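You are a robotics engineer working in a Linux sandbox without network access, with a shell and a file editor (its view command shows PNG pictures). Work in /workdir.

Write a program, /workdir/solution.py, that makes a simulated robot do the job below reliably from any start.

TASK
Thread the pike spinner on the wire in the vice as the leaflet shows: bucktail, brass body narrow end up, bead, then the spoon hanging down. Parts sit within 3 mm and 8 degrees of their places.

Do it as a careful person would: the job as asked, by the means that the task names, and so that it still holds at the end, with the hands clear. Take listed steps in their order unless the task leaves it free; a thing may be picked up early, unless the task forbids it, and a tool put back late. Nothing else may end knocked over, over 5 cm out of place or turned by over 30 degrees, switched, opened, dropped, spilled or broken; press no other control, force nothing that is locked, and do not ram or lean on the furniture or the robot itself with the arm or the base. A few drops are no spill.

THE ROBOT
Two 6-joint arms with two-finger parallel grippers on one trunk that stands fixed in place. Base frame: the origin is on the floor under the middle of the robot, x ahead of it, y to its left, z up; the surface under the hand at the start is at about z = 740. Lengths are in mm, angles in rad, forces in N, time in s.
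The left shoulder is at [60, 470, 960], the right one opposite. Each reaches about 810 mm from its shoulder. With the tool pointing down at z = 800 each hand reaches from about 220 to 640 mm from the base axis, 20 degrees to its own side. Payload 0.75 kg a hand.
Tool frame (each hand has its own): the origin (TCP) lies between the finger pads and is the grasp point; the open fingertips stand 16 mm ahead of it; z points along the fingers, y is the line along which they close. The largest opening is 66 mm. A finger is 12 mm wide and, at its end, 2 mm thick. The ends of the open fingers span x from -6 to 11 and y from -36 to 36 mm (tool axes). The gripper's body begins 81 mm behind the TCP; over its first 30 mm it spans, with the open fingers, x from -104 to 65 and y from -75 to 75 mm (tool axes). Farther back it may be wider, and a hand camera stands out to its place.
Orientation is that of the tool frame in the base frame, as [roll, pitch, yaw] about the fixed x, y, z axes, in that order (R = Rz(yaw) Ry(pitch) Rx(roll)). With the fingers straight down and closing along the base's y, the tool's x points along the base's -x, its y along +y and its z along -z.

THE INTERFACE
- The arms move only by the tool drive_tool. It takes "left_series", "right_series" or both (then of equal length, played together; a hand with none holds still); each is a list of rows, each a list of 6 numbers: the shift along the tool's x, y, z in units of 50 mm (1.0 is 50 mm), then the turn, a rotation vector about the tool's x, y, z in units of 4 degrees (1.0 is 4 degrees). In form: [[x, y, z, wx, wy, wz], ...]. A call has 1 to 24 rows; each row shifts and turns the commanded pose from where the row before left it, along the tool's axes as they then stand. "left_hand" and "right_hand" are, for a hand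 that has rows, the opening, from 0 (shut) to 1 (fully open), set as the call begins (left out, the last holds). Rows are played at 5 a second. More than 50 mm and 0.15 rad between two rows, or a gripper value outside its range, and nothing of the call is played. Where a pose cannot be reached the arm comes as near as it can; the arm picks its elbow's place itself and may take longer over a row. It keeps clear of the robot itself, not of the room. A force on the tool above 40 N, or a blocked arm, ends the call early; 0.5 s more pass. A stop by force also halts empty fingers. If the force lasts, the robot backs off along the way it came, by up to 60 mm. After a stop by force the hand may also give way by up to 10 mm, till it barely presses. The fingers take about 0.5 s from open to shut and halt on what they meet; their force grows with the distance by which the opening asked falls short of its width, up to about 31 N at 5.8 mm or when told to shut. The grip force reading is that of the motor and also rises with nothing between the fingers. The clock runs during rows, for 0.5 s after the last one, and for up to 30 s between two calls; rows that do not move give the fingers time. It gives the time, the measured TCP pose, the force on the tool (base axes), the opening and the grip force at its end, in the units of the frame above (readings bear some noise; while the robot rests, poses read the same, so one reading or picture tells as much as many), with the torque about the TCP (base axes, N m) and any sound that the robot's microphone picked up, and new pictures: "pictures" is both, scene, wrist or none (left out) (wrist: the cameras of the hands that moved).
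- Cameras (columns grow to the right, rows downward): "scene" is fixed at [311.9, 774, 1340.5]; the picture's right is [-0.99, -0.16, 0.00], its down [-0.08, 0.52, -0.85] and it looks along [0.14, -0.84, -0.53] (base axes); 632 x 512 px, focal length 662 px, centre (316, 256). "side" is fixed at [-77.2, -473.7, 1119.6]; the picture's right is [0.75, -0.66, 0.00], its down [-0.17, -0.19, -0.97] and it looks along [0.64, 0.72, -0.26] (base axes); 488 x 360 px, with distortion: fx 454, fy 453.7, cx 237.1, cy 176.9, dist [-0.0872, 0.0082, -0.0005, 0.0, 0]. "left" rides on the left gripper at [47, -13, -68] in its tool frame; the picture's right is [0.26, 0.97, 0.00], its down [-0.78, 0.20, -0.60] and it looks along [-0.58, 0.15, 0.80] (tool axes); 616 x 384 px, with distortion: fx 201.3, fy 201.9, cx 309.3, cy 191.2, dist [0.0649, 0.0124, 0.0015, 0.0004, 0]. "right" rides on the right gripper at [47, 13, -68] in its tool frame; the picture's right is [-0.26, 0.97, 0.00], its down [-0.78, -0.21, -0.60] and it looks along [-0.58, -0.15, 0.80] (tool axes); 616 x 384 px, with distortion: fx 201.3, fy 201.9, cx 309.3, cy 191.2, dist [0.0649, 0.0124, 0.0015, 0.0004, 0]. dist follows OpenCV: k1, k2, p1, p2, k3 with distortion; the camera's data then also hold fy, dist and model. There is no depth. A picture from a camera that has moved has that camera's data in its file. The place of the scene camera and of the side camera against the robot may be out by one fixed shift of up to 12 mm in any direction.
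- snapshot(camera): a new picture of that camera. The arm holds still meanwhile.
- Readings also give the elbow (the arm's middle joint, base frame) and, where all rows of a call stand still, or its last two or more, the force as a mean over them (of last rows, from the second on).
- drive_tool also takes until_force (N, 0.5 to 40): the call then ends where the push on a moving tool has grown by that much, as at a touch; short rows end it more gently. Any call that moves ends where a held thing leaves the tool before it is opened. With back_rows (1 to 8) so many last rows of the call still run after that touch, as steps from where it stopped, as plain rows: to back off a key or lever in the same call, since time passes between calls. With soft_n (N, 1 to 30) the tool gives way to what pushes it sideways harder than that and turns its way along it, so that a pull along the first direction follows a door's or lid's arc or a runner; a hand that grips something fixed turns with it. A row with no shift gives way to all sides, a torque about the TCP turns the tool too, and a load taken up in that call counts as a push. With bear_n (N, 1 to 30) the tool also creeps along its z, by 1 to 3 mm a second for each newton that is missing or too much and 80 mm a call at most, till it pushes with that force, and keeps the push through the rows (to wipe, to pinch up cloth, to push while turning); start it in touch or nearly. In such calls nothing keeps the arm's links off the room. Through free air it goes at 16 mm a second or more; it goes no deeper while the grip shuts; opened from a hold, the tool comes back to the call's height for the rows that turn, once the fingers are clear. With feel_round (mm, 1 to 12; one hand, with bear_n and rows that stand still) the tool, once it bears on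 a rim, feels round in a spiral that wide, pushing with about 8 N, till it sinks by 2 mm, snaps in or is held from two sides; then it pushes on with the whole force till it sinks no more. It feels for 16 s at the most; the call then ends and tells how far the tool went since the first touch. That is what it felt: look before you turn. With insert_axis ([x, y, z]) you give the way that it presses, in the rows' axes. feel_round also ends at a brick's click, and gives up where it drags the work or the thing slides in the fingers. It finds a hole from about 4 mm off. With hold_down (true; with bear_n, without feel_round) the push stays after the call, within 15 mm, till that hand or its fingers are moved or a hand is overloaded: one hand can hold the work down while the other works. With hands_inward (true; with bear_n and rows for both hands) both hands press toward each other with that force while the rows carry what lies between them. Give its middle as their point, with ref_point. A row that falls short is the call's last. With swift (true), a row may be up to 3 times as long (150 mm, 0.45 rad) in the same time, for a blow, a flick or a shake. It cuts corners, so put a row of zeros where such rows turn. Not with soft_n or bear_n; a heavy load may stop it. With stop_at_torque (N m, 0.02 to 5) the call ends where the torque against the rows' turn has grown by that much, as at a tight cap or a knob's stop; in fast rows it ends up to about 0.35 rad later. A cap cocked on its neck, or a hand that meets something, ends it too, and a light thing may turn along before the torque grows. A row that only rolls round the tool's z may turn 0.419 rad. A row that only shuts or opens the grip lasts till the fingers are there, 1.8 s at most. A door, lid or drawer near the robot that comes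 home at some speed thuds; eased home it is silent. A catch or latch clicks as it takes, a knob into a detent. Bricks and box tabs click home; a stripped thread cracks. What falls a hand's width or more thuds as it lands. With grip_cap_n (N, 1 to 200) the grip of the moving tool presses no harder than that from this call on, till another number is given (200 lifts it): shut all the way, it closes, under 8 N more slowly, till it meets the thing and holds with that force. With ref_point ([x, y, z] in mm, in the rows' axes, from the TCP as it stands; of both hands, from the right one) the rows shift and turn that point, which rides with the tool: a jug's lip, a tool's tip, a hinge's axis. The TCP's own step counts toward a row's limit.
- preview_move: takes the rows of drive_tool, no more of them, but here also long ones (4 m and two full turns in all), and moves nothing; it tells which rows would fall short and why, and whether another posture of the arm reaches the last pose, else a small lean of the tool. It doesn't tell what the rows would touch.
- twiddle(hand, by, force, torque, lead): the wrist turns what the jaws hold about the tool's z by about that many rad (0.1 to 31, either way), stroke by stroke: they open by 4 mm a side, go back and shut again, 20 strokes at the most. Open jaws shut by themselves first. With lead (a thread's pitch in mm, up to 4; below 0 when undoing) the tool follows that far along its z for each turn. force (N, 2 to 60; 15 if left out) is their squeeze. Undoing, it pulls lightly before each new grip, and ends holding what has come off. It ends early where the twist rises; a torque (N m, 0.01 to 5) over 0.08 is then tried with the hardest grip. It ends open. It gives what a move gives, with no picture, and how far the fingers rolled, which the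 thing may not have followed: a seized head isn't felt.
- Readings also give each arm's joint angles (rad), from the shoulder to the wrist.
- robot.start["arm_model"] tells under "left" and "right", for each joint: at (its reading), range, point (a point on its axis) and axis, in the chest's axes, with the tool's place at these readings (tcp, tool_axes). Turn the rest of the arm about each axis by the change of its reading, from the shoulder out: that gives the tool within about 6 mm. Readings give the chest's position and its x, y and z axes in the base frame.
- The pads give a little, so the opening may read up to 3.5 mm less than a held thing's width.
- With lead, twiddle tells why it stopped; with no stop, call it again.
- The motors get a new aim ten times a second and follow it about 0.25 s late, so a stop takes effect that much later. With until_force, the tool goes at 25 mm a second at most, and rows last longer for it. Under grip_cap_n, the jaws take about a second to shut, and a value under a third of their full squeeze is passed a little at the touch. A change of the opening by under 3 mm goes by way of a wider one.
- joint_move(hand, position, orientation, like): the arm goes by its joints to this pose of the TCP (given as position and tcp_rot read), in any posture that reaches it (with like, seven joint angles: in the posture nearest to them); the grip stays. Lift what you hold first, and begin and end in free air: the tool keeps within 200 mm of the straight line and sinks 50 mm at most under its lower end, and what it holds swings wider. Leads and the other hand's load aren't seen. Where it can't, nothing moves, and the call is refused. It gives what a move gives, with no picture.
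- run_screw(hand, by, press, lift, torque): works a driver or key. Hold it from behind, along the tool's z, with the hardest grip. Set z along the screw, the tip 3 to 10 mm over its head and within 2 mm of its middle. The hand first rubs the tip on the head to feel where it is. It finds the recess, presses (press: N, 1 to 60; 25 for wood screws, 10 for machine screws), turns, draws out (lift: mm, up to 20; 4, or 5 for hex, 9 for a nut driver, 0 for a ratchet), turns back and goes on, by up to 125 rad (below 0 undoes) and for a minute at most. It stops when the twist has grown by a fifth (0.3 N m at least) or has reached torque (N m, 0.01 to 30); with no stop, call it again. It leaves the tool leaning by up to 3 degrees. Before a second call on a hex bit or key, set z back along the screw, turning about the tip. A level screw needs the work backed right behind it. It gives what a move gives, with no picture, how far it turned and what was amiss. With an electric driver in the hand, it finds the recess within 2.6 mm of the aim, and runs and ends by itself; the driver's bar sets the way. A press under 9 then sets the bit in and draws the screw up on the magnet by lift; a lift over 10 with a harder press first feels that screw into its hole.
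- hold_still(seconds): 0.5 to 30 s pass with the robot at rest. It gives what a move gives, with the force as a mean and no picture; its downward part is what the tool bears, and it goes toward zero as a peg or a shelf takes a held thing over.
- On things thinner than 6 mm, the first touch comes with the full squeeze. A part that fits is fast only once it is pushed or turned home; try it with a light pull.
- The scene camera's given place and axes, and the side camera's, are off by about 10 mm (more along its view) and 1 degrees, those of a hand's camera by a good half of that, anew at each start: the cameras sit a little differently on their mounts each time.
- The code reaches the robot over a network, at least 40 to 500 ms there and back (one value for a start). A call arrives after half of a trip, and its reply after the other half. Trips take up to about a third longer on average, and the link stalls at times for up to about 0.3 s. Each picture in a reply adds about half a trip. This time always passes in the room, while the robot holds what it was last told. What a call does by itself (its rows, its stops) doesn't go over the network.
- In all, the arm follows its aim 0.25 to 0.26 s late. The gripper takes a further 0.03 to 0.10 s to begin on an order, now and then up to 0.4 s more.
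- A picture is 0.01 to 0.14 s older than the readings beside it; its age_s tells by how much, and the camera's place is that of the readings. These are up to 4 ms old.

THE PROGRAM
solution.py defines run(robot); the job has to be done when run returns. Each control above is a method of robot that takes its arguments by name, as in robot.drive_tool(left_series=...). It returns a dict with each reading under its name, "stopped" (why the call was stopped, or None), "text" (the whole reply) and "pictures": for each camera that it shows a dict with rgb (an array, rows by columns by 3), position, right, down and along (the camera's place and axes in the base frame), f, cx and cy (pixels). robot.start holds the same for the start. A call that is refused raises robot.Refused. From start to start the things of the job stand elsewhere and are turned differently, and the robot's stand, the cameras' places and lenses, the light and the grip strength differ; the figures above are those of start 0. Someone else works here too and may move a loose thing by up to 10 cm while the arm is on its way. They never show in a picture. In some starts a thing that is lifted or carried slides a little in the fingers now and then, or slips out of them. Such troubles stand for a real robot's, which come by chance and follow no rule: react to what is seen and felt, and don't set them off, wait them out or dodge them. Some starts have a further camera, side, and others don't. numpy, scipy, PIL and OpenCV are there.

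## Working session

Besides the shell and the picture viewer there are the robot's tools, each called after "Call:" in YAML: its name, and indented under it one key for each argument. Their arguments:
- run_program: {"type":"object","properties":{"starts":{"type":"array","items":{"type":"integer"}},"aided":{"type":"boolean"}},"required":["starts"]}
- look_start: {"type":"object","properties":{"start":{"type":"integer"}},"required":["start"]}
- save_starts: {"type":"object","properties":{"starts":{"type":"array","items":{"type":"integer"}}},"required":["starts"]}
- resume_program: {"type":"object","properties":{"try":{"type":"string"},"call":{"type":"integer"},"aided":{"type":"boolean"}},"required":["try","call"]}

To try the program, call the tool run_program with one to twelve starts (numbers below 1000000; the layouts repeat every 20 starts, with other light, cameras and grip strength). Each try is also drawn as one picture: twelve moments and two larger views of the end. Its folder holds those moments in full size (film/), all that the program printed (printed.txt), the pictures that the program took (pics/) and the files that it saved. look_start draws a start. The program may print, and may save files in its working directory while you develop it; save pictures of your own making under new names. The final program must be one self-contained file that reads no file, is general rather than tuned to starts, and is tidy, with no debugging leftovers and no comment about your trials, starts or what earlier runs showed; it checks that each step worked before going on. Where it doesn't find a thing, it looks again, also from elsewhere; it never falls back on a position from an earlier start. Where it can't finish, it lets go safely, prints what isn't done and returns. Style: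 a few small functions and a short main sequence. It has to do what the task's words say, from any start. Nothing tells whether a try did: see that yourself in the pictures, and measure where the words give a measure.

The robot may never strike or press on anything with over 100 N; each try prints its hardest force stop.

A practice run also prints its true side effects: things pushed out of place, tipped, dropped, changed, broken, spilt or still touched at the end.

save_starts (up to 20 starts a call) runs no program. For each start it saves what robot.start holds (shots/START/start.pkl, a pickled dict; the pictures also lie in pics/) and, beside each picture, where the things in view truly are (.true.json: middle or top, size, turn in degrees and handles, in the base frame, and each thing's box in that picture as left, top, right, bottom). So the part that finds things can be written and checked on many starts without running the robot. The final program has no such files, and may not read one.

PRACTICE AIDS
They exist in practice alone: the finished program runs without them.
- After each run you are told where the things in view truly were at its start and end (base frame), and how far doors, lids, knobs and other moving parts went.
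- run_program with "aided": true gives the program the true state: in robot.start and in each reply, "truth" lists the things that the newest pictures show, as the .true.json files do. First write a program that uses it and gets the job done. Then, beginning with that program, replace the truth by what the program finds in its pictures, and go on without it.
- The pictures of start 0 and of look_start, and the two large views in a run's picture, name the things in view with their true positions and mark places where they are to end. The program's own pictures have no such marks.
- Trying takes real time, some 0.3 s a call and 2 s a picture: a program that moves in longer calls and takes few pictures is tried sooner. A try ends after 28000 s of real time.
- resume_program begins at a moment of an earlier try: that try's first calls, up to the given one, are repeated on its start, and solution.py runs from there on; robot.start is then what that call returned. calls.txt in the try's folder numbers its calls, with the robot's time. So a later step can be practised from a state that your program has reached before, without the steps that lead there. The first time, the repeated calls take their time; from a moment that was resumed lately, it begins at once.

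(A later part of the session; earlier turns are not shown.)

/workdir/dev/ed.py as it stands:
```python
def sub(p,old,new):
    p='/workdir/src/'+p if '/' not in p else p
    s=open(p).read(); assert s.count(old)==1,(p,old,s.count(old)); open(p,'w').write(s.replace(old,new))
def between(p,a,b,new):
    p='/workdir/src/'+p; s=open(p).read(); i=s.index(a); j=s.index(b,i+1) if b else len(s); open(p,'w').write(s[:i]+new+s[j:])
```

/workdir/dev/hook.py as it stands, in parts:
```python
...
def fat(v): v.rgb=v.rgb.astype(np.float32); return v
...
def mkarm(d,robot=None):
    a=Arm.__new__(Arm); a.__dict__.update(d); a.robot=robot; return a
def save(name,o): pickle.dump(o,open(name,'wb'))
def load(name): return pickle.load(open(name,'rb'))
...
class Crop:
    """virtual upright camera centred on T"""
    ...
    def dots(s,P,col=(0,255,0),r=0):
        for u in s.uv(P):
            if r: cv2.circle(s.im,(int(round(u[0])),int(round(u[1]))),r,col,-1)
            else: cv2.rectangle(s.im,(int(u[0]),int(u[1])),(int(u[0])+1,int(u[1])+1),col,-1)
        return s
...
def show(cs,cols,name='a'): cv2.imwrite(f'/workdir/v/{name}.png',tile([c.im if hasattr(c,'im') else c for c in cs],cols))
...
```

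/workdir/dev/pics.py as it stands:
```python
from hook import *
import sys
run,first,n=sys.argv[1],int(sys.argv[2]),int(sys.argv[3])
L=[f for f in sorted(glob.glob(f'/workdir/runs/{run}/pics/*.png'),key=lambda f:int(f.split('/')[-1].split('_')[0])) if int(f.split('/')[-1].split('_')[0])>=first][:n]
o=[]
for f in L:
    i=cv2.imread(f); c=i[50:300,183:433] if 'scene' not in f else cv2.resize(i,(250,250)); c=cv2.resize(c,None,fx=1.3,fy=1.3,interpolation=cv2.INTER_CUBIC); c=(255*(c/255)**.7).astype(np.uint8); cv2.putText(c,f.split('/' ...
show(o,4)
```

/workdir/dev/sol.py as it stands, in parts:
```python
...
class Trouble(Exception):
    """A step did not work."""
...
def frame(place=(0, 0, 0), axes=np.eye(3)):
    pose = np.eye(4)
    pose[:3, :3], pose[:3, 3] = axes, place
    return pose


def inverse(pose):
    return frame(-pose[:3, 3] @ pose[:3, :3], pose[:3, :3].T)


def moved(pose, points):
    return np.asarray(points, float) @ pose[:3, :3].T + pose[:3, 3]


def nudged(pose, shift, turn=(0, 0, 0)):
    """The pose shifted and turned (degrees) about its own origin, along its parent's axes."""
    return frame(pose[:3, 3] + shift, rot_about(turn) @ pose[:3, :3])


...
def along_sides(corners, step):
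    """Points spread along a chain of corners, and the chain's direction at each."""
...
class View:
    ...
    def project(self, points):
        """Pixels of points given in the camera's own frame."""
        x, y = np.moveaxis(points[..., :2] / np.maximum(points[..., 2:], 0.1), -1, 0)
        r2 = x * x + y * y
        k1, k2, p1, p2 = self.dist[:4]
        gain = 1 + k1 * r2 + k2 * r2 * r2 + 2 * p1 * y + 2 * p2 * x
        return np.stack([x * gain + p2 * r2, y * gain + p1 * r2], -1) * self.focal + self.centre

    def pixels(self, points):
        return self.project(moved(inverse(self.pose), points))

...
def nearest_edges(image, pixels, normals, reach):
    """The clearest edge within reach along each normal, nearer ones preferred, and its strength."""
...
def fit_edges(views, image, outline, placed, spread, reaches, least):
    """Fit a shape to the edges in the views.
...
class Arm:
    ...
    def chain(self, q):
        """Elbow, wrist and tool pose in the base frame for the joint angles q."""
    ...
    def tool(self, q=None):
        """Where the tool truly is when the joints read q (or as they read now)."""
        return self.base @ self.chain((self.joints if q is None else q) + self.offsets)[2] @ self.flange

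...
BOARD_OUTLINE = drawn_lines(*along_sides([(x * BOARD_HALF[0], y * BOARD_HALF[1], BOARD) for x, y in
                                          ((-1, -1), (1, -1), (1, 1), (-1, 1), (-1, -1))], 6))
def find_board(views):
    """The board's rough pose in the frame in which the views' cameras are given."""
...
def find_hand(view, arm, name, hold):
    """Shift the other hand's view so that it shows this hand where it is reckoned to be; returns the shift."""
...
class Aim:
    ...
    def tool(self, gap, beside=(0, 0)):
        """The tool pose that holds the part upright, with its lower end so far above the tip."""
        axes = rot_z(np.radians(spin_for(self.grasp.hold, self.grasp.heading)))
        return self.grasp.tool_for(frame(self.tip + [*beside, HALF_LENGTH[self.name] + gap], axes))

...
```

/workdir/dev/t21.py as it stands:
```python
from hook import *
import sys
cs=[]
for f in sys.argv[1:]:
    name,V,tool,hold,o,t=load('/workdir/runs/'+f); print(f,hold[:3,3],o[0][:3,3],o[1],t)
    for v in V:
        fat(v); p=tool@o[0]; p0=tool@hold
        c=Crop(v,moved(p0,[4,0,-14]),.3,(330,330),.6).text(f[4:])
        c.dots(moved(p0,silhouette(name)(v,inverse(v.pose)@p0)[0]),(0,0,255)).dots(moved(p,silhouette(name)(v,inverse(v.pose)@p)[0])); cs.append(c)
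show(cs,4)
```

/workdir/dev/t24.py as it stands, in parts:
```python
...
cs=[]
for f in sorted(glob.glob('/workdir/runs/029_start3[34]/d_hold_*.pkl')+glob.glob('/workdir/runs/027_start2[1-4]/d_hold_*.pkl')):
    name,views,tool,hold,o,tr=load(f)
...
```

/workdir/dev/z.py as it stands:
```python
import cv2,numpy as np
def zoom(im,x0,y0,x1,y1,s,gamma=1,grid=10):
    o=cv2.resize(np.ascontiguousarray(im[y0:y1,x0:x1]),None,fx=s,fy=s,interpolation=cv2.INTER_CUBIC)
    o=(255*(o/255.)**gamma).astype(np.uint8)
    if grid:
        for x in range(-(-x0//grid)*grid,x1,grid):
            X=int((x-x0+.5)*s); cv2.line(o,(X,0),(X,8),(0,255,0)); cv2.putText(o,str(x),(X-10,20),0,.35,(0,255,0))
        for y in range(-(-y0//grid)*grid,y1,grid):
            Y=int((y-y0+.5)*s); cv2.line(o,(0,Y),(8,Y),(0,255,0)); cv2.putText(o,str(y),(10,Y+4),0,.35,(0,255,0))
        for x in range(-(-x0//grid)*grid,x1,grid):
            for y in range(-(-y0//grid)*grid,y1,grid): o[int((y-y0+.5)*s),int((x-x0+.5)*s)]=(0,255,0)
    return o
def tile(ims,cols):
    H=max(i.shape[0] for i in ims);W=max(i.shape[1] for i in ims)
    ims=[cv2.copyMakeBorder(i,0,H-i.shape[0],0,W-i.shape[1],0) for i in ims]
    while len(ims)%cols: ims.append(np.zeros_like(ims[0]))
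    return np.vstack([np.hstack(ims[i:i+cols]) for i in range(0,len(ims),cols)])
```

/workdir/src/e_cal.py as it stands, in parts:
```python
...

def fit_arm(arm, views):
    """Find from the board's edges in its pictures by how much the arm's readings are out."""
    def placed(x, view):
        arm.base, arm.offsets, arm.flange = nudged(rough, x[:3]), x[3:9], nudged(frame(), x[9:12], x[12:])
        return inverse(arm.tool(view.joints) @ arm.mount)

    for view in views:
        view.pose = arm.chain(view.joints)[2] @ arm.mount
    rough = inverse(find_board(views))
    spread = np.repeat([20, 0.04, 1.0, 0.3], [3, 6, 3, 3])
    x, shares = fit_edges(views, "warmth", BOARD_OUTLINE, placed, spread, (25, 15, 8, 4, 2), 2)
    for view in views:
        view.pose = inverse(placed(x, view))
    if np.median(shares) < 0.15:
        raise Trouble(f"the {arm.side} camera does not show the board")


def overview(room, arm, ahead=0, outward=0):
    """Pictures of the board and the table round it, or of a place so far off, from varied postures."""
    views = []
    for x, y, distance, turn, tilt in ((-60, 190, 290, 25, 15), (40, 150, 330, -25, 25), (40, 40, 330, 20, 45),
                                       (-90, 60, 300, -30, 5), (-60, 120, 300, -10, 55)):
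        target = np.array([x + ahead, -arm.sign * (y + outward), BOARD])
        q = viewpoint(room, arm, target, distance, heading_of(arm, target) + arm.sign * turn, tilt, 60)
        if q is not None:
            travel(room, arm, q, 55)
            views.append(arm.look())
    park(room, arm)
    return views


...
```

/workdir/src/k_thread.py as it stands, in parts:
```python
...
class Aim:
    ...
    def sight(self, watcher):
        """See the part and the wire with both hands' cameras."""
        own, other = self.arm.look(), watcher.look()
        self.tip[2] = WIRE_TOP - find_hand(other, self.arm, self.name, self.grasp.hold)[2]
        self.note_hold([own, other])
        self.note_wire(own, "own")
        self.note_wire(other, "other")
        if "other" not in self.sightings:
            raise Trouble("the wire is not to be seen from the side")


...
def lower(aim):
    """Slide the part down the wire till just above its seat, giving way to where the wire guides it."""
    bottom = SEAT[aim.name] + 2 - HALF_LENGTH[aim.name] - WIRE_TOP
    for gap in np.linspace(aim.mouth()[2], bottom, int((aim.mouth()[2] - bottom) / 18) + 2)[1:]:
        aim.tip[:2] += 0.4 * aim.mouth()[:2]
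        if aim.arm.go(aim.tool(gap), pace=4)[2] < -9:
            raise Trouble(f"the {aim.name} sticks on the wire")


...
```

View /workdir/v/a.png

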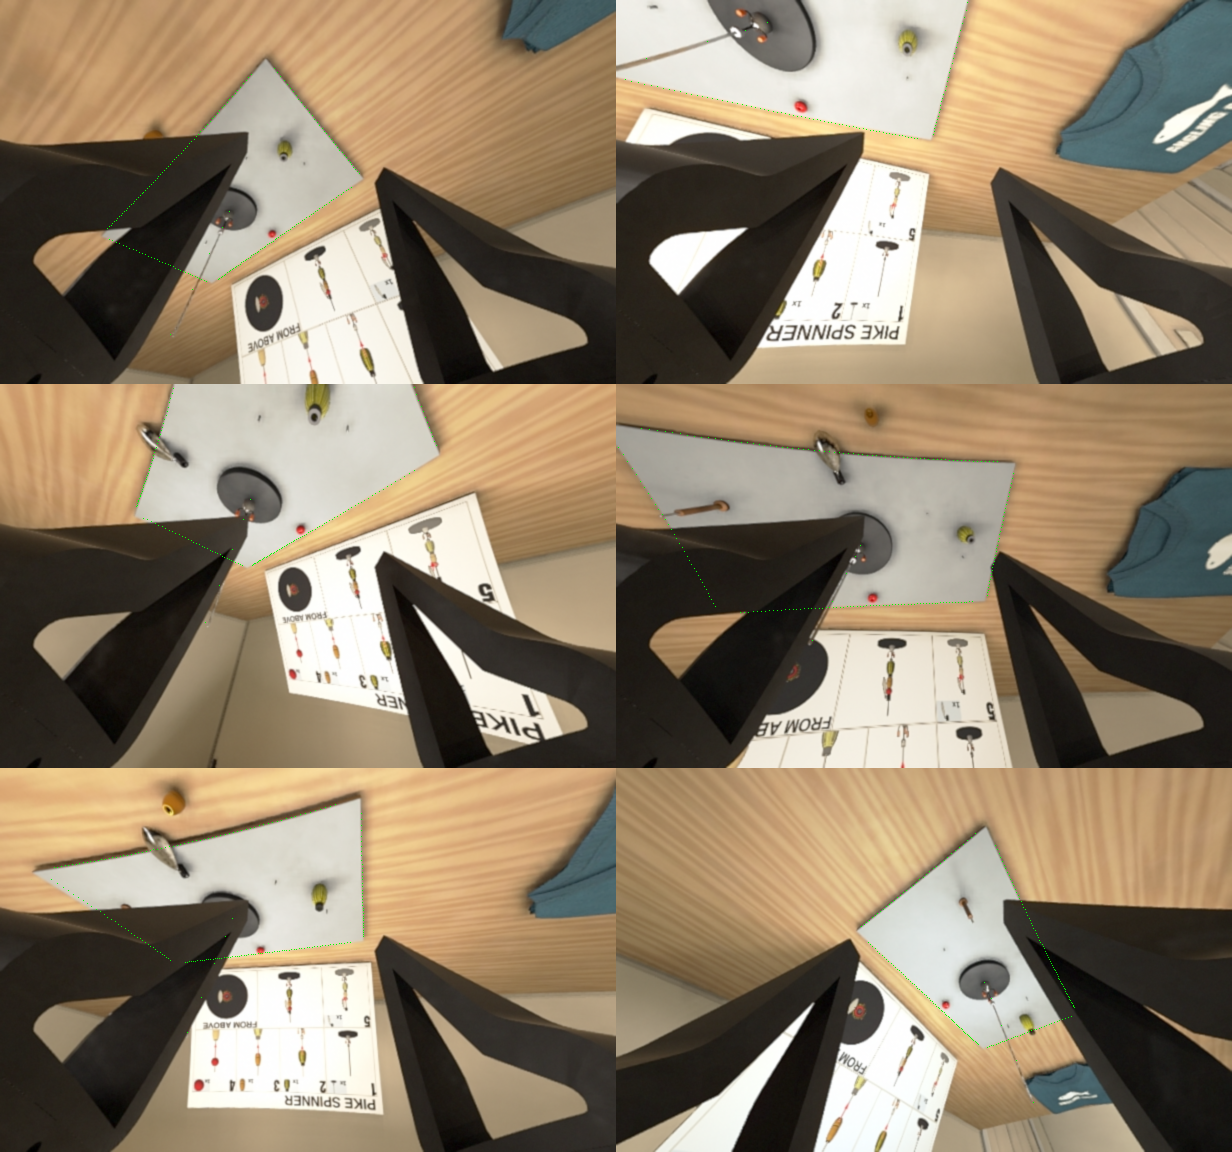

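```bash
cd /workdir/dev && cat > t26.py <<'E'
from hook import *
import sys
from z import zoom
d=load(sys.argv[1]); V=[fat(v) for v in d['views']]
for v in V[:10]:
    P,n=BOARD_OUTLINE(v,inverse(v.pose)); u=v.pixels(P)
    f,s=nearest_edges(v.warmth,u,n,6); r=((f-u)*n).sum(1)
    k=0; out=[]
    for c in (36,70,36,70):
        rr=r[k:k+c][s[k:k+c]>2]; k+=c
        out.append(f'{len(rr):2d} '+(' '.join(f'{np.median(p):5.1f}' for p in np.array_split(rr,3)) if len(rr)>5 else ' '*17))
    print(' | '.join(out))
cs=[]
for v in V[:5]:
    for T in ([-110,150,750],[0,210,750],[110,150,750],[0,0,942]):
        c=Crop(v,T,.25,(300,200)); 
        P=np.r_[along_sides([(x*110,y*210,750) for x,y in ((-1,-1),(1,-1),(1,1),(-1,1),(-1,-1))],5)[0],[(0,0,z) for z in range(902,943,8)]]
        cs.append(c.dots(P))
show(cs,4)
E
rm -f ../v/a.png; python t26.py ../runs/030_start34/cal.pkl
```

```text
12  -0.7  -0.8  -0.9 | 70  -0.0   0.0   0.1 | 36   0.5   0.3   0.1 | 23  -0.0  -0.1  -0.1
 0                   | 70  -0.1  -0.3  -0.6 | 30  -0.0  -0.1  -0.0 |  0                  
 7   0.4   0.3   0.2 | 70   0.3   0.1  -0.0 | 12   0.2  -0.0  -0.3 | 41   1.2   0.4  -0.0
14   0.2   0.1  -0.1 | 48  -0.1   0.0   0.1 | 30  -0.6  -0.2  -0.1 | 66  -0.1  -0.1  -0.0
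 9   4.2   3.8   3.4 | 52   0.3   0.3   0.2 | 36   0.1  -0.1   0.0 | 66  -0.0  -0.0  -0.1
36  -0.0   0.0   0.2 | 70   0.0   0.1   0.0 | 29  -0.3  -0.1  -0.0 | 16  -0.1  -0.1  -0.1
27  -0.1   0.1   0.2 | 26  -0.3  -0.3  -0.3 | 12   0.0   0.1   0.1 |  0                  
 4                   | 70   0.0   0.1  -0.1 | 15  -0.1   0.1   0.0 | 40   0.2   0.1  -0.1
29  -0.4  -0.3  -0.1 | 68   0.1   0.1   0.1 |  3                   | 58  -0.0   0.1   0.3
36   0.0   0.1   0.2 | 42   0.2   0.2  -0.1 | 32  -0.2  -0.1  -0.2 | 51   0.2  -0.1  -0.2
```

View /workdir/v/a.png

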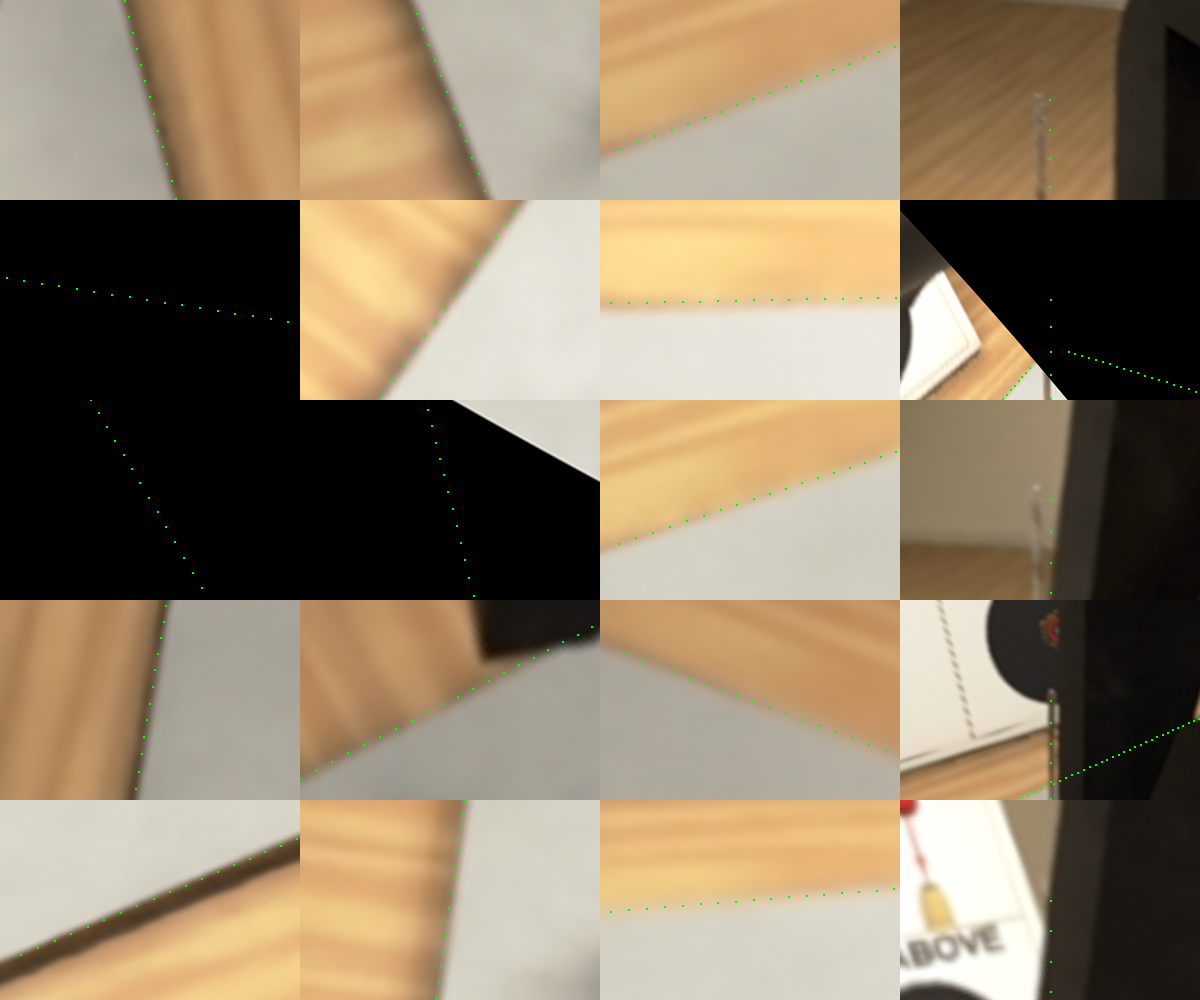

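```bash
cd /workdir/dev && cat > t27.py <<'E'
from hook import *
import sys
d=load(sys.argv[1]); V=[fat(v) for v in d['views']]
arm=mkarm(d['arms'][0]); V=V[:5]
b0=arm.base.copy(); o0=arm.offsets.copy()
def trial(label,spread):
    def placed(x,v):
        arm.base=nudged(b0,x[:3],x[15:18]); arm.offsets=o0*[1,0,0,0,0,0]+x[3:9]; arm.flange=nudged(frame(),x[9:12],x[12:15])
        k=18+6*V.index(v)
        return inverse(arm.tool(v.joints+x[k:k+6])@arm.mount)
    x,sh=fit_edges(V,'warmth',BOARD_OUTLINE,placed,np.array(spread),(25,15,8,4,2,2),2)
    res=[]
    for v in V:
        p=placed(x,v); P,n=BOARD_OUTLINE(v,p); u=v.project(moved(p,P)); f,s=nearest_edges(v.warmth,u,n,6); res+=list(((f-u)*n).sum(1)[s>2])
    print(label,'rms',np.sqrt(np.mean(np.minimum(np.square(res),4))).round(2),'base',arm.base[:3,3].round(1),x[15:18].round(2),'off',np.degrees(arm.offsets).round(1),'fl',x[9:15].round(1))
    if spread[-1]>1e-4: print(np.degrees(x[18:]).reshape(5,6).round(2))
e=1e-5
base=[20]*3+[.04]*6
trial('now',base+[1]*3+[.3]*3+[e]*3+[e]*30)
trial('wide offs',[20]*3+[.1]*6+[1]*3+[.3]*3+[e]*3+[e]*30)
trial('flange rot',base+[1]*3+[3]*3+[e]*3+[e]*30)
trial('flange shift',base+[10]*3+[.3]*3+[e]*3+[e]*30)
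trial('base rot',base+[1]*3+[.3]*3+[3,3,e]+[e]*30)
trial('per view',base+[1]*3+[.3]*3+[e]*3+[.003]*30)
for v in V: print(v.joints)
E
python t27.py ../runs/030_start34/cal.pkl
```

```text
now rms 0.5 base [-529.7  -44.    17.6] [ 0. -0. -0.] off [-0.2  1.7 -0.  -3.3  1.1  1.7] fl [-1.   3.3  2.5  0.1  0.1 -0. ]
wide offs rms 0.5 base [-529.7  -44.    17.6] [ 0. -0. -0.] off [-0.2  1.7 -0.  -3.3  1.1  1.7] fl [-1.   3.3  2.5  0.1  0.1 -0. ]
flange rot rms 0.5 base [-529.7  -44.    17.7] [ 0. -0.  0.] off [-0.2  1.7 -0.  -3.3  1.1  0.6] fl [-1.   3.3  2.5  0.1  0.1 -1.1]
flange shift rms 0.49 base [-529.6  -44.    19.8] [ 0. -0. -0.] off [-0.1  1.8  0.1 -3.3  0.9  1.7] fl [-1.   3.9  3.4  0.1  0.  -0. ]
base rot rms 0.46 base [-545.   -23.5   11.4] [1.32 0.99 0.  ] off [-0.2  0.4  0.  -3.1  1.3  1.6] fl [-0.1  3.9  2.9  0.4 -0.4 -0. ]
per view rms 0.33 base [-532.3  -47.4    2.4] [0. 0. 0.] off [-0.9  0.8 -0.8 -3.3  2.2  0.8] fl [-0.   0.6  0.6 -0.1  0.1 -0. ]
[[ 0.03  0.02 -0.06  0.08 -0.09 -0.03]
 [ 0.08 -0.03 -0.05 -0.12 -0.04 -0.12]
 [ 0.04  0.04 -0.01  0.02 -0.03  0.08]
 [-0.11 -0.07  0.07  0.1   0.19  0.12]
 [-0.04  0.05  0.04 -0.1  -0.01 -0.05]]
[ 0.47  0.35  1.41 -0.    1.38 -0.49]
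[ 0.56  0.4   1.24 -0.09  1.34  0.52]
[ 0.4   0.29  1.66  0.39  0.79 -0.81]
[0.7  0.94 0.38 0.09 1.98 0.49]
[ 0.69  0.04  1.94 -0.1   0.82  0.28]
```

Call:
run_program:
  starts: [21,22,23,24,25,26,27,28,29,30,31,32]
  aided: true

```text
start 21: the program ran to its end; ended at 67 s after 41 calls; force stops 0; side effects: none; picture: runs/031_start21/film.png
truly, at the start (base frame, mm): yellow bucktail middle [556.0, 71.0, 770.0], turned 35.0 degrees; brass spinner body middle [512.0, 268.0, 764.0], turned 98.0 degrees; red bead middle [495.0, -107.0, 747.0], turned -162.0 degrees; spinner spoon middle [464.0, -45.0, 758.0], turned -137.0 degrees; spinner vice middle [520.0, 150.0, 846.0], turned -90.0 degrees; spinner board middle [520.0, 150.0, 779.0], turned -90.0 degrees
truly, at the end (base frame, mm): yellow bucktail middle [556.0, 71.0, 770.0], turned 35.0 degrees; brass spinner body middle [512.0, 268.0, 764.0], turned 98.0 degrees; red bead middle [495.0, -107.0, 747.0], turned -162.0 degrees; spinner spoon middle [464.0, -45.0, 758.0], turned -137.0 degrees

start 22: the program ran to its end; ended at 62 s after 41 calls; force stops 0; side effects: none; picture: runs/031_start22/film.png
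truly, at the start (base frame, mm): yellow bucktail middle [564.0, 146.0, 770.0], turned 33.0 degrees; brass spinner body middle [552.0, -152.0, 764.0], turned -128.0 degrees; red bead middle [461.0, 198.0, 757.0], turned -76.0 degrees; spinner spoon middle [438.0, -109.0, 758.0], turned 32.0 degrees; spinner vice middle [520.0, 50.0, 846.0], turned -90.0 degrees; spinner board middle [520.0, 50.0, 779.0], turned -90.0 degrees
truly, at the end (base frame, mm): yellow bucktail middle [564.0, 146.0, 770.0], turned 33.0 degrees; brass spinner body middle [552.0, -152.0, 764.0], turned -128.0 degrees; red bead middle [461.0, 198.0, 757.0], turned -76.0 degrees; spinner spoon middle [438.0, -109.0, 758.0], turned 32.0 degrees

start 23: the program ran to its end; ended at 64 s after 41 calls; force stops 0; side effects: none; picture: runs/031_start23/film.png
truly, at the start (base frame, mm): yellow bucktail middle [429.0, -101.0, 770.0], turned 26.0 degrees; brass spinner body middle [430.0, -150.0, 764.0], turned -8.0 degrees; red bead middle [611.0, 155.0, 757.0], turned -137.0 degrees; spinner spoon middle [378.0, -58.0, 744.0], turned 147.0 degrees; spinner vice middle [520.0, -50.0, 846.0], turned -90.0 degrees; spinner board middle [520.0, -50.0, 779.0], turned -90.0 degrees; pike spinner leaflet middle [770.0, -36.0, 873.0], turned -88.0 degrees
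truly, at the end (base frame, mm): yellow bucktail middle [429.0, -101.0, 770.0], turned 26.0 degrees; brass spinner body middle [430.0, -150.0, 764.0], turned -8.0 degrees; red bead middle [611.0, 155.0, 757.0], turned -137.0 degrees; spinner spoon middle [378.0, -58.0, 744.0], turned 147.0 degrees

start 24: the program ran to its end; ended at 59 s after 41 calls; force stops 0; side effects: none; picture: runs/031_start24/film.png
truly, at the start (base frame, mm): yellow bucktail middle [532.0, 301.0, 760.0], turned 135.0 degrees; brass spinner body middle [621.0, 72.0, 764.0], turned 39.0 degrees; red bead middle [457.0, -153.0, 757.0], turned 59.0 degrees; spinner spoon middle [447.0, 88.0, 758.0], turned -71.0 degrees; spinner vice middle [520.0, 50.0, 846.0], turned -90.0 degrees; spinner board middle [520.0, 50.0, 779.0], turned -90.0 degrees
truly, at the end (base frame, mm): yellow bucktail middle [532.0, 301.0, 760.0], turned 135.0 degrees; brass spinner body middle [621.0, 72.0, 764.0], turned 39.0 degrees; red bead middle [457.0, -153.0, 757.0], turned 59.0 degrees; spinner spoon middle [447.0, 88.0, 758.0], turned -71.0 degrees

start 25: the program ran to its end; ended at 67 s after 41 calls; force stops 0; side effects: none; picture: runs/031_start25/film.png
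truly, at the start (base frame, mm): yellow bucktail middle [522.0, 154.0, 770.0], turned -144.0 degrees; brass spinner body middle [533.0, -286.0, 747.0], turned 23.0 degrees; red bead middle [543.0, -201.0, 757.0], turned -83.0 degrees; spinner spoon middle [367.0, -38.0, 744.0], turned 27.0 degrees; spinner vice middle [520.0, -50.0, 846.0], turned -90.0 degrees; spinner board middle [520.0, -50.0, 779.0], turned -90.0 degrees
truly, at the end (base frame, mm): yellow bucktail middle [522.0, 154.0, 770.0], turned -144.0 degrees; brass spinner body middle [533.0, -286.0, 747.0], turned 23.0 degrees; red bead middle [543.0, -201.0, 757.0], turned -83.0 degrees; spinner spoon middle [367.0, -38.0, 744.0], turned 27.0 degrees

start 26: the program ran to its end; ended at 72 s after 41 calls; force stops 0; side effects: none; picture: runs/031_start26/film.png
truly, at the start (base frame, mm): yellow bucktail middle [422.0, 239.0, 770.0], turned -7.0 degrees; brass spinner body middle [420.0, 331.0, 764.0], turned 60.0 degrees; red bead middle [383.0, -41.0, 747.0], turned 105.0 degrees; spinner spoon middle [590.0, 212.0, 758.0], turned 137.0 degrees; spinner vice middle [520.0, 150.0, 846.0], turned -90.0 degrees; spinner board middle [520.0, 150.0, 779.0], turned -90.0 degrees
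truly, at the end (base frame, mm): yellow bucktail middle [422.0, 239.0, 770.0], turned -7.0 degrees; brass spinner body middle [420.0, 331.0, 764.0], turned 60.0 degrees; red bead middle [383.0, -41.0, 747.0], turned 105.0 degrees; spinner spoon middle [590.0, 212.0, 758.0], turned 137.0 degrees; spinner vice middle [520.0, 150.0, 846.0], turned -90.0 degrees

start 27: the program ran to its end; ended at 65 s after 41 calls; force stops 0; side effects: none; picture: runs/031_start27/film.png
truly, at the start (base frame, mm): yellow bucktail middle [496.0, 305.0, 770.0], turned -56.0 degrees; brass spinner body middle [536.0, -30.0, 764.0], turned 12.0 degrees; red bead middle [437.0, 274.0, 757.0], turned 16.0 degrees; spinner spoon middle [453.0, -113.0, 744.0], turned -148.0 degrees; spinner vice middle [520.0, 150.0, 846.0], turned -90.0 degrees; spinner board middle [520.0, 150.0, 779.0], turned -90.0 degrees; pike spinner leaflet middle [768.0, 122.0, 873.0], turned -92.0 degrees
truly, at the end (base frame, mm): yellow bucktail middle [496.0, 305.0, 770.0], turned -56.0 degrees; brass spinner body middle [536.0, -30.0, 764.0], turned 12.0 degrees; red bead middle [437.0, 274.0, 757.0], turned 16.0 degrees; spinner spoon middle [453.0, -113.0, 744.0], turned -148.0 degrees

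start 28: the program ran to its end; ended at 69 s after 41 calls; force stops 0; side effects: none; picture: runs/031_start28/film.png
truly, at the start (base frame, mm): yellow bucktail middle [430.0, 169.0, 760.0], turned 176.0 degrees; brass spinner body middle [558.0, 202.0, 764.0], turned 40.0 degrees; red bead middle [432.0, -74.0, 747.0], turned -84.0 degrees; spinner spoon middle [630.0, 275.0, 758.0], turned 73.0 degrees; spinner vice middle [570.0, 100.0, 846.0], turned -90.0 degrees; spinner board middle [570.0, 100.0, 779.0], turned -90.0 degrees
truly, at the end (base frame, mm): yellow bucktail middle [430.0, 169.0, 760.0], turned 176.0 degrees; brass spinner body middle [558.0, 202.0, 764.0], turned 40.0 degrees; red bead middle [432.0, -74.0, 747.0], turned -84.0 degrees; spinner spoon middle [630.0, 275.0, 758.0], turned 73.0 degrees

start 29: the program ran to its end; ended at 67 s after 41 calls; force stops 0; side effects: none; picture: runs/031_start29/film.png
truly, at the start (base frame, mm): yellow bucktail middle [414.0, -24.0, 770.0], turned -162.0 degrees; brass spinner body middle [498.0, -107.0, 764.0], turned -135.0 degrees; red bead middle [401.0, -69.0, 747.0], turned 80.0 degrees; spinner spoon middle [471.0, 191.0, 758.0], turned -125.0 degrees; spinner vice middle [520.0, 50.0, 846.0], turned -90.0 degrees; spinner board middle [520.0, 50.0, 779.0], turned -90.0 degrees
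truly, at the end (base frame, mm): yellow bucktail middle [414.0, -24.0, 770.0], turned -162.0 degrees; brass spinner body middle [498.0, -107.0, 764.0], turned -135.0 degrees; red bead middle [401.0, -69.0, 747.0], turned 80.0 degrees; spinner spoon middle [471.0, 191.0, 758.0], turned -125.0 degrees

start 30: the program ran to its end; ended at 58 s after 41 calls; force stops 0; side effects: none; picture: runs/031_start30/film.png
truly, at the start (base frame, mm): yellow bucktail middle [423.0, -34.0, 770.0], turned 1.0 degrees; brass spinner body middle [668.0, 159.0, 747.0], turned -99.0 degrees; red bead middle [547.0, 281.0, 747.0], turned 64.0 degrees; spinner spoon middle [437.0, 9.0, 758.0], turned 152.0 degrees; spinner vice middle [520.0, 50.0, 846.0], turned -90.0 degrees; spinner board middle [520.0, 50.0, 779.0], turned -90.0 degrees; pike spinner leaflet middle [799.0, 59.0, 873.0], turned -87.0 degrees
truly, at the end (base frame, mm): yellow bucktail middle [423.0, -34.0, 770.0], turned 1.0 degrees; brass spinner body middle [668.0, 159.0, 747.0], turned -99.0 degrees; red bead middle [547.0, 281.0, 747.0], turned 64.0 degrees; spinner spoon middle [437.0, 9.0, 758.0], turned 152.0 degrees

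start 31: the program ran to its end; ended at 62 s after 41 calls; force stops 0; side effects: none; picture: runs/031_start31/film.png
truly, at the start (base frame, mm): yellow bucktail middle [375.0, 52.0, 760.0], turned -35.0 degrees; brass spinner body middle [425.0, 222.0, 764.0], turned 113.0 degrees; red bead middle [428.0, 76.0, 757.0], turned -122.0 degrees; spinner spoon middle [376.0, -35.0, 744.0], turned 110.0 degrees; spinner vice middle [520.0, 150.0, 846.0], turned -90.0 degrees; spinner board middle [520.0, 150.0, 779.0], turned -90.0 degrees; pike spinner leaflet middle [774.0, 159.0, 873.0], turned -92.0 degrees
truly, at the end (base frame, mm): yellow bucktail middle [375.0, 52.0, 760.0], turned -35.0 degrees; brass spinner body middle [425.0, 222.0, 764.0], turned 113.0 degrees; red bead middle [428.0, 76.0, 757.0], turned -122.0 degrees; spinner spoon middle [376.0, -35.0, 744.0], turned 110.0 degrees; spinner vice middle [520.0, 150.0, 846.0], turned -90.0 degrees

start 32: the program ran to its end; ended at 67 s after 41 calls; force stops 0; side effects: none; picture: runs/031_start32/film.png
truly, at the start (base frame, mm): yellow bucktail middle [377.0, -17.0, 760.0], turned -71.0 degrees; brass spinner body middle [486.0, 105.0, 764.0], turned 155.0 degrees; red bead middle [425.0, -91.0, 757.0], turned -97.0 degrees; spinner spoon middle [455.0, 57.0, 758.0], turned 131.0 degrees; spinner vice middle [520.0, -50.0, 846.0], turned -90.0 degrees; spinner board middle [520.0, -50.0, 779.0], turned -90.0 degrees
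truly, at the end (base frame, mm): yellow bucktail middle [377.0, -17.0, 760.0], turned -71.0 degrees; brass spinner body middle [486.0, 105.0, 764.0], turned 155.0 degrees; red bead middle [425.0, -91.0, 757.0], turned -97.0 degrees; spinner spoon middle [455.0, 57.0, 758.0], turned 131.0 degrees
```

```bash
cd /workdir/dev && cat par.sh; cat > t28.py <<'E'
from hook import *
import sys,re
def cal(arm,V,jit,bz,fl,fr,off=.04):
    for v in V: v.pose=arm.chain(v.joints)[2]@arm.mount
    rough=inverse(find_board(V))
    def placed(x,v):
        arm.base,arm.offsets,arm.flange=nudged(rough,x[:3]),x[3:9],nudged(frame(),x[9:12],x[12:15])
        k=15+6*V.index(v)
        return inverse(arm.tool(v.joints+(x[k:k+6] if jit else 0))@arm.mount)
    sp=np.r_[20,20,bz,[off]*6,[fl]*3,[fr]*3,[jit]*(6*len(V) if jit else 0)]
    x,sh=fit_edges(V,'warmth',BOARD_OUTLINE,placed,sp,(25,15,8,4,2),2); placed(x,V[0]); return x
VAR={'now':(0,20,1,.3),'j1':(.001,20,1,.3),'j3':(.003,20,1,.3),'j1z':(.001,1,.5,.3),'j3z':(.003,1,.5,.3),'j2zz':(.002,.3,.3,.2)}
out={}
for s in map(int,sys.argv[1:]):
    d=load(glob.glob(f'/workdir/runs/03[01]_start{s}/cal.pkl')[0]); V=[fat(v) for v in d['views'][:-1]]
    arms=[mkarm(a) for a in d['arms']]
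    own=[[v for v in V if np.abs(a.tool(v.joints)@a.mount-v.pose).max()<1e-3] for a in arms]
    run=glob.glob(f'/workdir/runs/02[79]_start{s}')[0]; old=load(run+'/ck_'+sorted([f.split('ck_')[1] for f in glob.glob(run+'/ck_*')],key=len)[0])['room'].arms
    H=[]
    for f in glob.glob(run+'/d_hold_*.pkl'):
        name,W,tool,hold,o,t=load(f)
        if len(W)<2 or name=='spoon' or o[1]<.65 or not t: continue
        true=np.array([float(k) for k in re.search(r'\[(.*)\]',t).group(1).split()])
        k=int(np.abs(old[0].tool(W[0].joints)-tool).max()>1e-3)
        H.append((k,W[0].joints,o[0][:3,3],W[1].joints,moved(inverse(W[1].pose)@tool,o[0][:3,3]),true))
    for lab,par in VAR.items():
        t0=time.process_time(); X=[cal(a,w,*par) for a,w in zip(arms,own)]; dt=time.process_time()-t0
        E=np.array([np.r_[k,moved(arms[k].tool(q),p)-true,moved(arms[1-k].tool(q2)@arms[1-k].mount,p2)-true] for k,q,p,q2,p2,true in H])
        out[s,lab]=(E,X,dt)
save(f'/tmp/t28_{sys.argv[1]}.pkl',out)
E
export OMP_NUM_THREADS=1 OPENBLAS_NUM_THREADS=1; rm -f /tmp/t28_*; (python t28.py 21 22 23 24 25 26 34 & python t28.py 27 28 29 30 31 32; wait)
cat > t29.py <<'E'
from hook import *
o={}
for f in glob.glob('/tmp/t28_*.pkl'): o.update(load(f))
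labs=list(dict.fromkeys(l for s,l in o)); S=sorted({s for s,l in o})
for l in labs:
    E=np.vstack([o[s,l][0] for s in S]); X=np.array([x[:15] for s in S for x in o[s,l][1]])
    print(l,'holder mean',E[:,1:4].mean(0),'rms',np.sqrt((E[:,1:4]**2).mean(0)),'max',np.abs(E[:,1:4]).max(0),'obs z',E[:,6].mean().round(1),np.sqrt((E[:,6]**2).mean()).round(1),np.abs(E[:,6]).max().round(1),'t',np.mean([o[s,l][2] for s in S]).round(1))
    print('    z',X[:,2].mean().round(1),X[:,2].std().round(1),'off',np.degrees(X[:,3:9].mean(0)),np.degrees(X[:,3:9].std(0)),'fl',X[:,9:12].mean(0),X[:,9:12].std(0))
E
python t29.py
```

```text
export OMP_NUM_THREADS=1 OPENBLAS_NUM_THREADS=1; (python3 $1 0 1 2 3 4 5 6 7 8 9 > /tmp/a.txt 2>&1 &  python3 $1 10 11 12 13 14 15 16 17 18 19 > /tmp/b.txt 2>&1; wait); cat /tmp/a.txt /tmp/b.txtTraceback (most recent call last):
  File "/workdir/dev/t28.py", line 22, in <module>
    if len(W)<2 or name=='spoon' or o[1]<.65 or not t: continue
                                    ^^^^^^^^
ValueError: The truth value of an array with more than one element is ambiguous. Use a.any() or a.all()
Traceback (most recent call last):
  File "/workdir/dev/t28.py", line 22, in <module>
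    if len(W)<2 or name=='spoon' or o[1]<.65 or not t: continue
                                    ^^^^^^^^
ValueError: The truth value of an array with more than one element is ambiguous. Use a.any() or a.all()
```

```bash
cd /workdir/dev && sed -i 's/or o\[1\]<.65/or np.mean(o[1])<.65/' t28.py; export OMP_NUM_THREADS=1 OPENBLAS_NUM_THREADS=1; rm -f /tmp/t28_*; (python t28.py 21 22 23 24 25 26 34 & python t28.py 27 28 29 30 31 32; wait); python t29.py
```

```text
now holder mean [ 0.96 -0.14  0.71] rms [1.78 0.94 1.31] max [4.57 3.51 6.74] obs z 0.4 3.2 9.9 t 1.0
    z 0.4 4.0 off [-0.17  0.21 -0.35  0.33  0.58 -0.35] [2.7  0.45 0.42 1.99 1.43 2.37] fl [ 0.13  0.68 -0.71] [0.65 0.97 1.4 ]
j1 holder mean [0.51 0.07 1.41] rms [1.23 0.7  1.66] max [4.17 2.04 5.68] obs z 0.7 1.8 4.4 t 1.9
    z -0.5 2.1 off [-0.09 -0.04 -0.17  0.42  0.51 -0.33] [2.67 0.46 0.47 2.01 1.45 2.33] fl [-0.31  0.35 -0.14] [0.37 0.4  0.49]
j3 holder mean [0.89 0.41 1.45] rms [1.59 0.93 1.74] max [3.52 2.51 6.  ] obs z 0.8 1.8 4.5 t 1.9
    z -0.8 2.0 off [-0.17 -0.2   0.01  0.48  0.47 -0.43] [2.57 0.47 0.51 2.02 1.42 2.25] fl [-0.13  0.17  0.  ] [0.27 0.24 0.26]
j1z holder mean [0.6  0.11 1.29] rms [1.35 0.64 1.56] max [4.02 1.87 6.32] obs z 0.6 1.7 4.5 t 1.8
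    z -0.1 0.4 off [-0.1  -0.02 -0.14  0.42  0.49 -0.33] [2.68 0.33 0.47 2.02 1.47 2.34] fl [-0.14  0.18 -0.04] [0.19 0.19 0.17]
j3z holder mean [0.93 0.41 1.26] rms [1.68 0.94 1.57] max [3.66 2.49 6.11] obs z 0.5 1.8 4.8 t 1.7
    z -0.1 0.2 off [-0.17 -0.1  -0.01  0.48  0.42 -0.43] [2.57 0.35 0.52 2.02 1.45 2.26] fl [-0.03  0.06  0.02] [0.11 0.07 0.07]
j2zz holder mean [0.85 0.32 1.26] rms [1.56 0.85 1.56] max [3.69 2.3  6.19] obs z 0.4 1.7 4.7 t 1.6
    z -0.0 0.0 off [-0.14 -0.08 -0.05  0.47  0.44 -0.41] [2.63 0.33 0.5  2.03 1.47 2.32] fl [-0.02  0.04  0.01] [0.06 0.04 0.04]
```

```bash
cd /workdir/dev && cat ed.py; python - <<'E'
from ed import *
between('e_cal.py','def fit_arm(arm, views):','def overview(','''def fit_arm(arm, views):
    """Find from the board's edges in its pictures by how much the arm's readings are out.

    Besides the lasting errors, each posture may have a small one of its own.
    """
    def placed(x, view):
        arm.base, arm.offsets, arm.flange = nudged(rough, x[:3]), x[3:9], nudged(frame(), x[9:12], x[12:15])
        return inverse(arm.tool(view.joints + x[15:].reshape(-1, 6)[views.index(view)]) @ arm.mount)

    for view in views:
        view.pose = arm.chain(view.joints)[2] @ arm.mount
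    rough = inverse(find_board(views))
    spread = np.repeat([20, 1, 0.04, 0.5, 0.3, 0.001], [2, 1, 6, 3, 3, 6 * len(views)])
    x, shares = fit_edges(views, "warmth", BOARD_OUTLINE, placed, spread, (25, 15, 8, 4, 2), 2)
    for view in views:
        view.pose = inverse(placed(x, view))
    if np.median(shares) < 0.15:
        raise Trouble(f"the {arm.side} camera does not show the board")


''')
sub('k_thread.py','find_hand(other, self.arm, self.name, self.grasp.hold)[2]','find_hand(other, self.arm, self.name, self.grasp.hold)[2] / 2')
sub('k_thread.py','''        if aim.arm.go(aim.tool(gap), pace=4)[2] < -9:
''','''        if aim.arm.go(aim.tool(gap), pace=4)[2] < -9 and gap > bottom + 5:
''')
E
sed -n '/def fit_arm/,/def overview/p' ../src/e_cal.py | tail -6; grep -h "relay" ../runs/02[5679]_*/log.txt | grep -c 26; grep -A2 "relay" ../runs/02[5679]_*/log.txt | grep -A2 "', 26" | cut -c9-150; rm -f ../v/a.png; python pics.py 029_start32 231 4; cp ../v/a.png ../v/b.png;  python t21.py 029_start32/d_hold_330.pkl 029_start32/d_hold_340.pkl; python -c "
import cv2,numpy as np
a,b=cv2.imread('../v/a.png'),cv2.imread('../v/b.png'); cv2.imwrite('../v/a.png',np.vstack([b,a[:,:b.shape[1]]]))"
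```

```text
def sub(p,old,new):
    p='/workdir/src/'+p if '/' not in p else p
    s=open(p).read(); assert s.count(old)==1,(p,old,s.count(old)); open(p,'w').write(s.replace(old,new))
def between(p,a,b,new):
    p='/workdir/src/'+p; s=open(p).read(); i=s.index(a); j=s.index(b,i+1) if b else len(s); open(p,'w').write(s[:i]+new+s[j:])
        view.pose = inverse(placed(x, view))
    if np.median(shares) < 0.15:
        raise Trouble(f"the {arm.side} camera does not show the board")


def overview(room, arm, ahead=0, outward=0):
1
029_start32/log.txt:231 relay ('left', 26, '[-57.4 120.8 760.2] [ 10. 107.  13.]')
029_start32/log.txt-231 pick spoon left 1.7 hold [34.03  3.14  7.68] [0.95 0.   0.31] heading None
029_start32/log.txt-243 PRINT Trying again: the spoon is not between the fingers.
029_start32/d_hold_330.pkl [ 6.9   0.   15.44] [ 6.87 -0.22 13.16] 0.6757994814174589 true [ -4.  11. 947.] y132 t5
029_start32/d_hold_340.pkl [ 6.67 -0.39 12.54] [ 6.6  -0.37 13.33] 0.7288461538461539 true [ -2.   8. 939.] y132 t1
```

View /workdir/v/a.png

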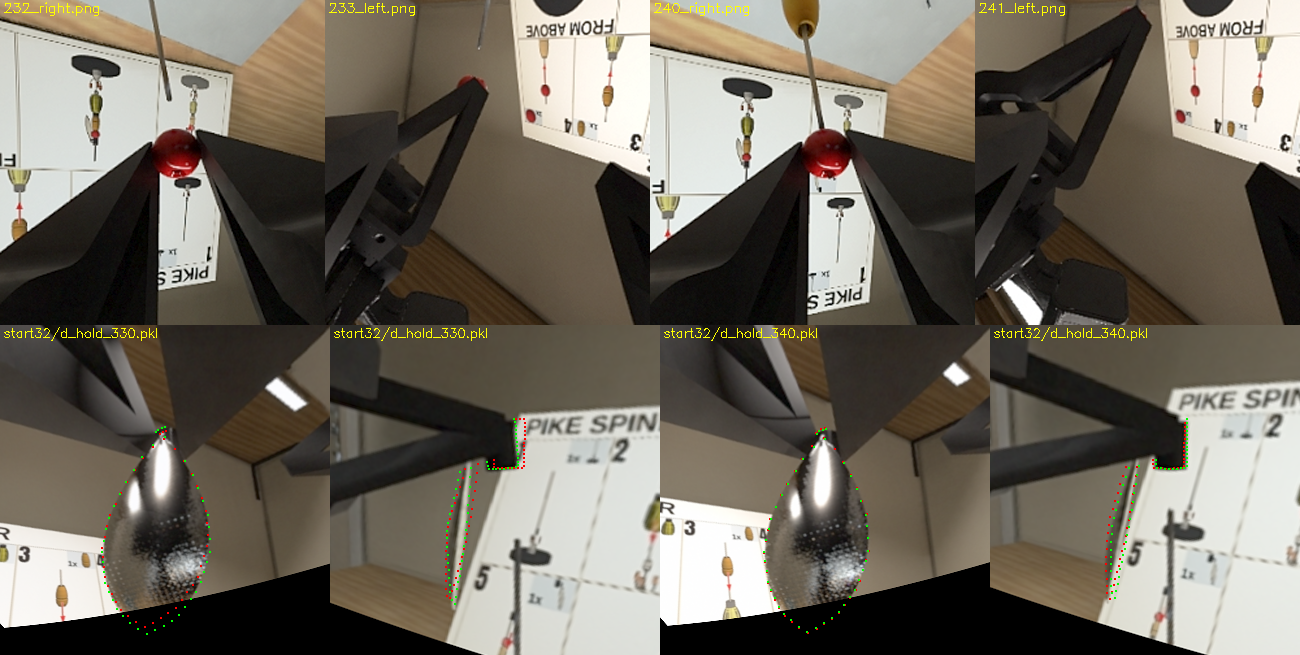

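```bash
cd /workdir/dev && ls ../runs/029_start32/pics/*.png | sed 's/.*\///; s/.png//' | tr '\n' ' ' | cut -c700-1500; rm -f ../v/a.png; python pics.py 029_start32 283 8
```

```text
_right 337_scene 340_left 343_left 346_left 349_left 355_left 367_left 369_left 374_left 375_right 377_left 378_right 384_left 385_right 393_left 394_right 400_left 401_right 409_left 410_right 417_left 418_right 426_left 427_right 447_left 450_left 453_left 456_left 461_left 473_left 475_left 479_left 480_right 483_left 484_right 489_left 490_right 506_left 511_right 514_right 518_right 541_right 546_left 
```

View /workdir/v/a.png

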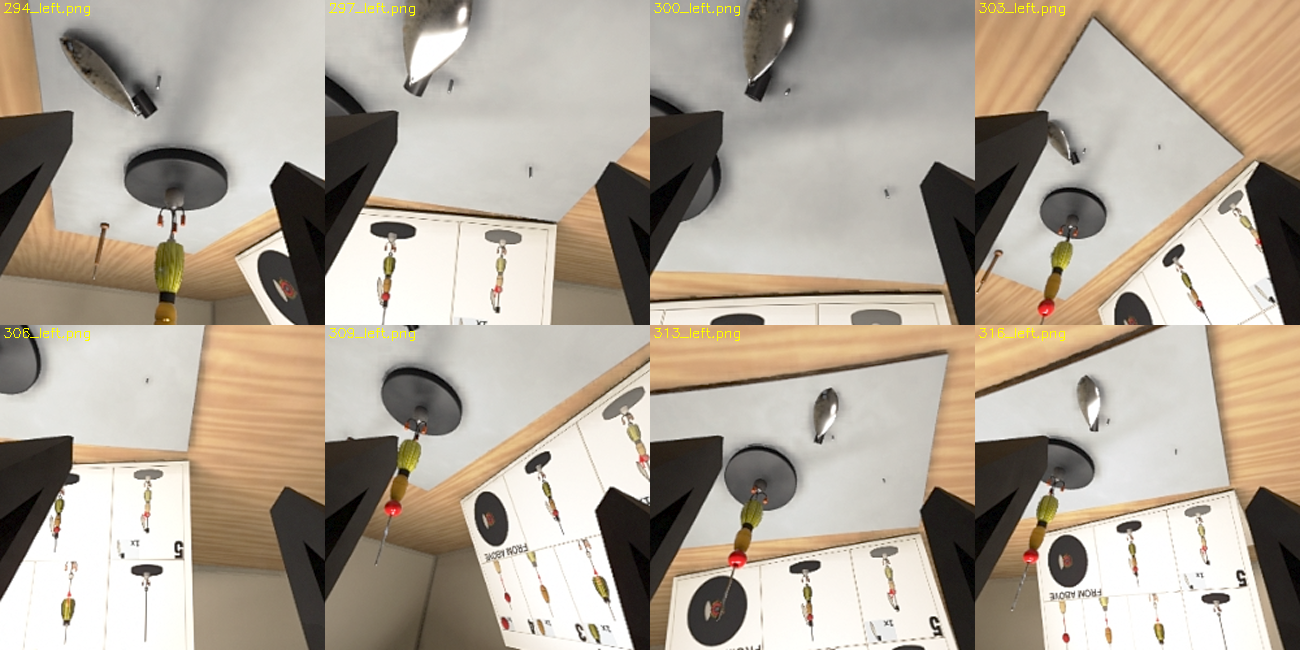

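```bash
cd /workdir/dev && python - <<'E'
from hook import *
L=sorted(glob.glob('/workdir/runs/029_start32/pics/*.png'),key=lambda f:int(f.split('/')[-1].split('_')[0]))
n=lambda f:int(f.split('/')[-1].split('_')[0])
S=[f for f in L if 270<=n(f)<294][-2:]+[f for f in L if n(f) in(367,369)]
o=[]
for f in S:
    i=cv2.imread(f); i=(255*(i/255)**.7).astype(np.uint8); cv2.putText(i,f.split('/')[-1],(3,12),0,.45,(0,255,255)); o.append(i)
show(o,2)
E
```

```text
(no output)
```

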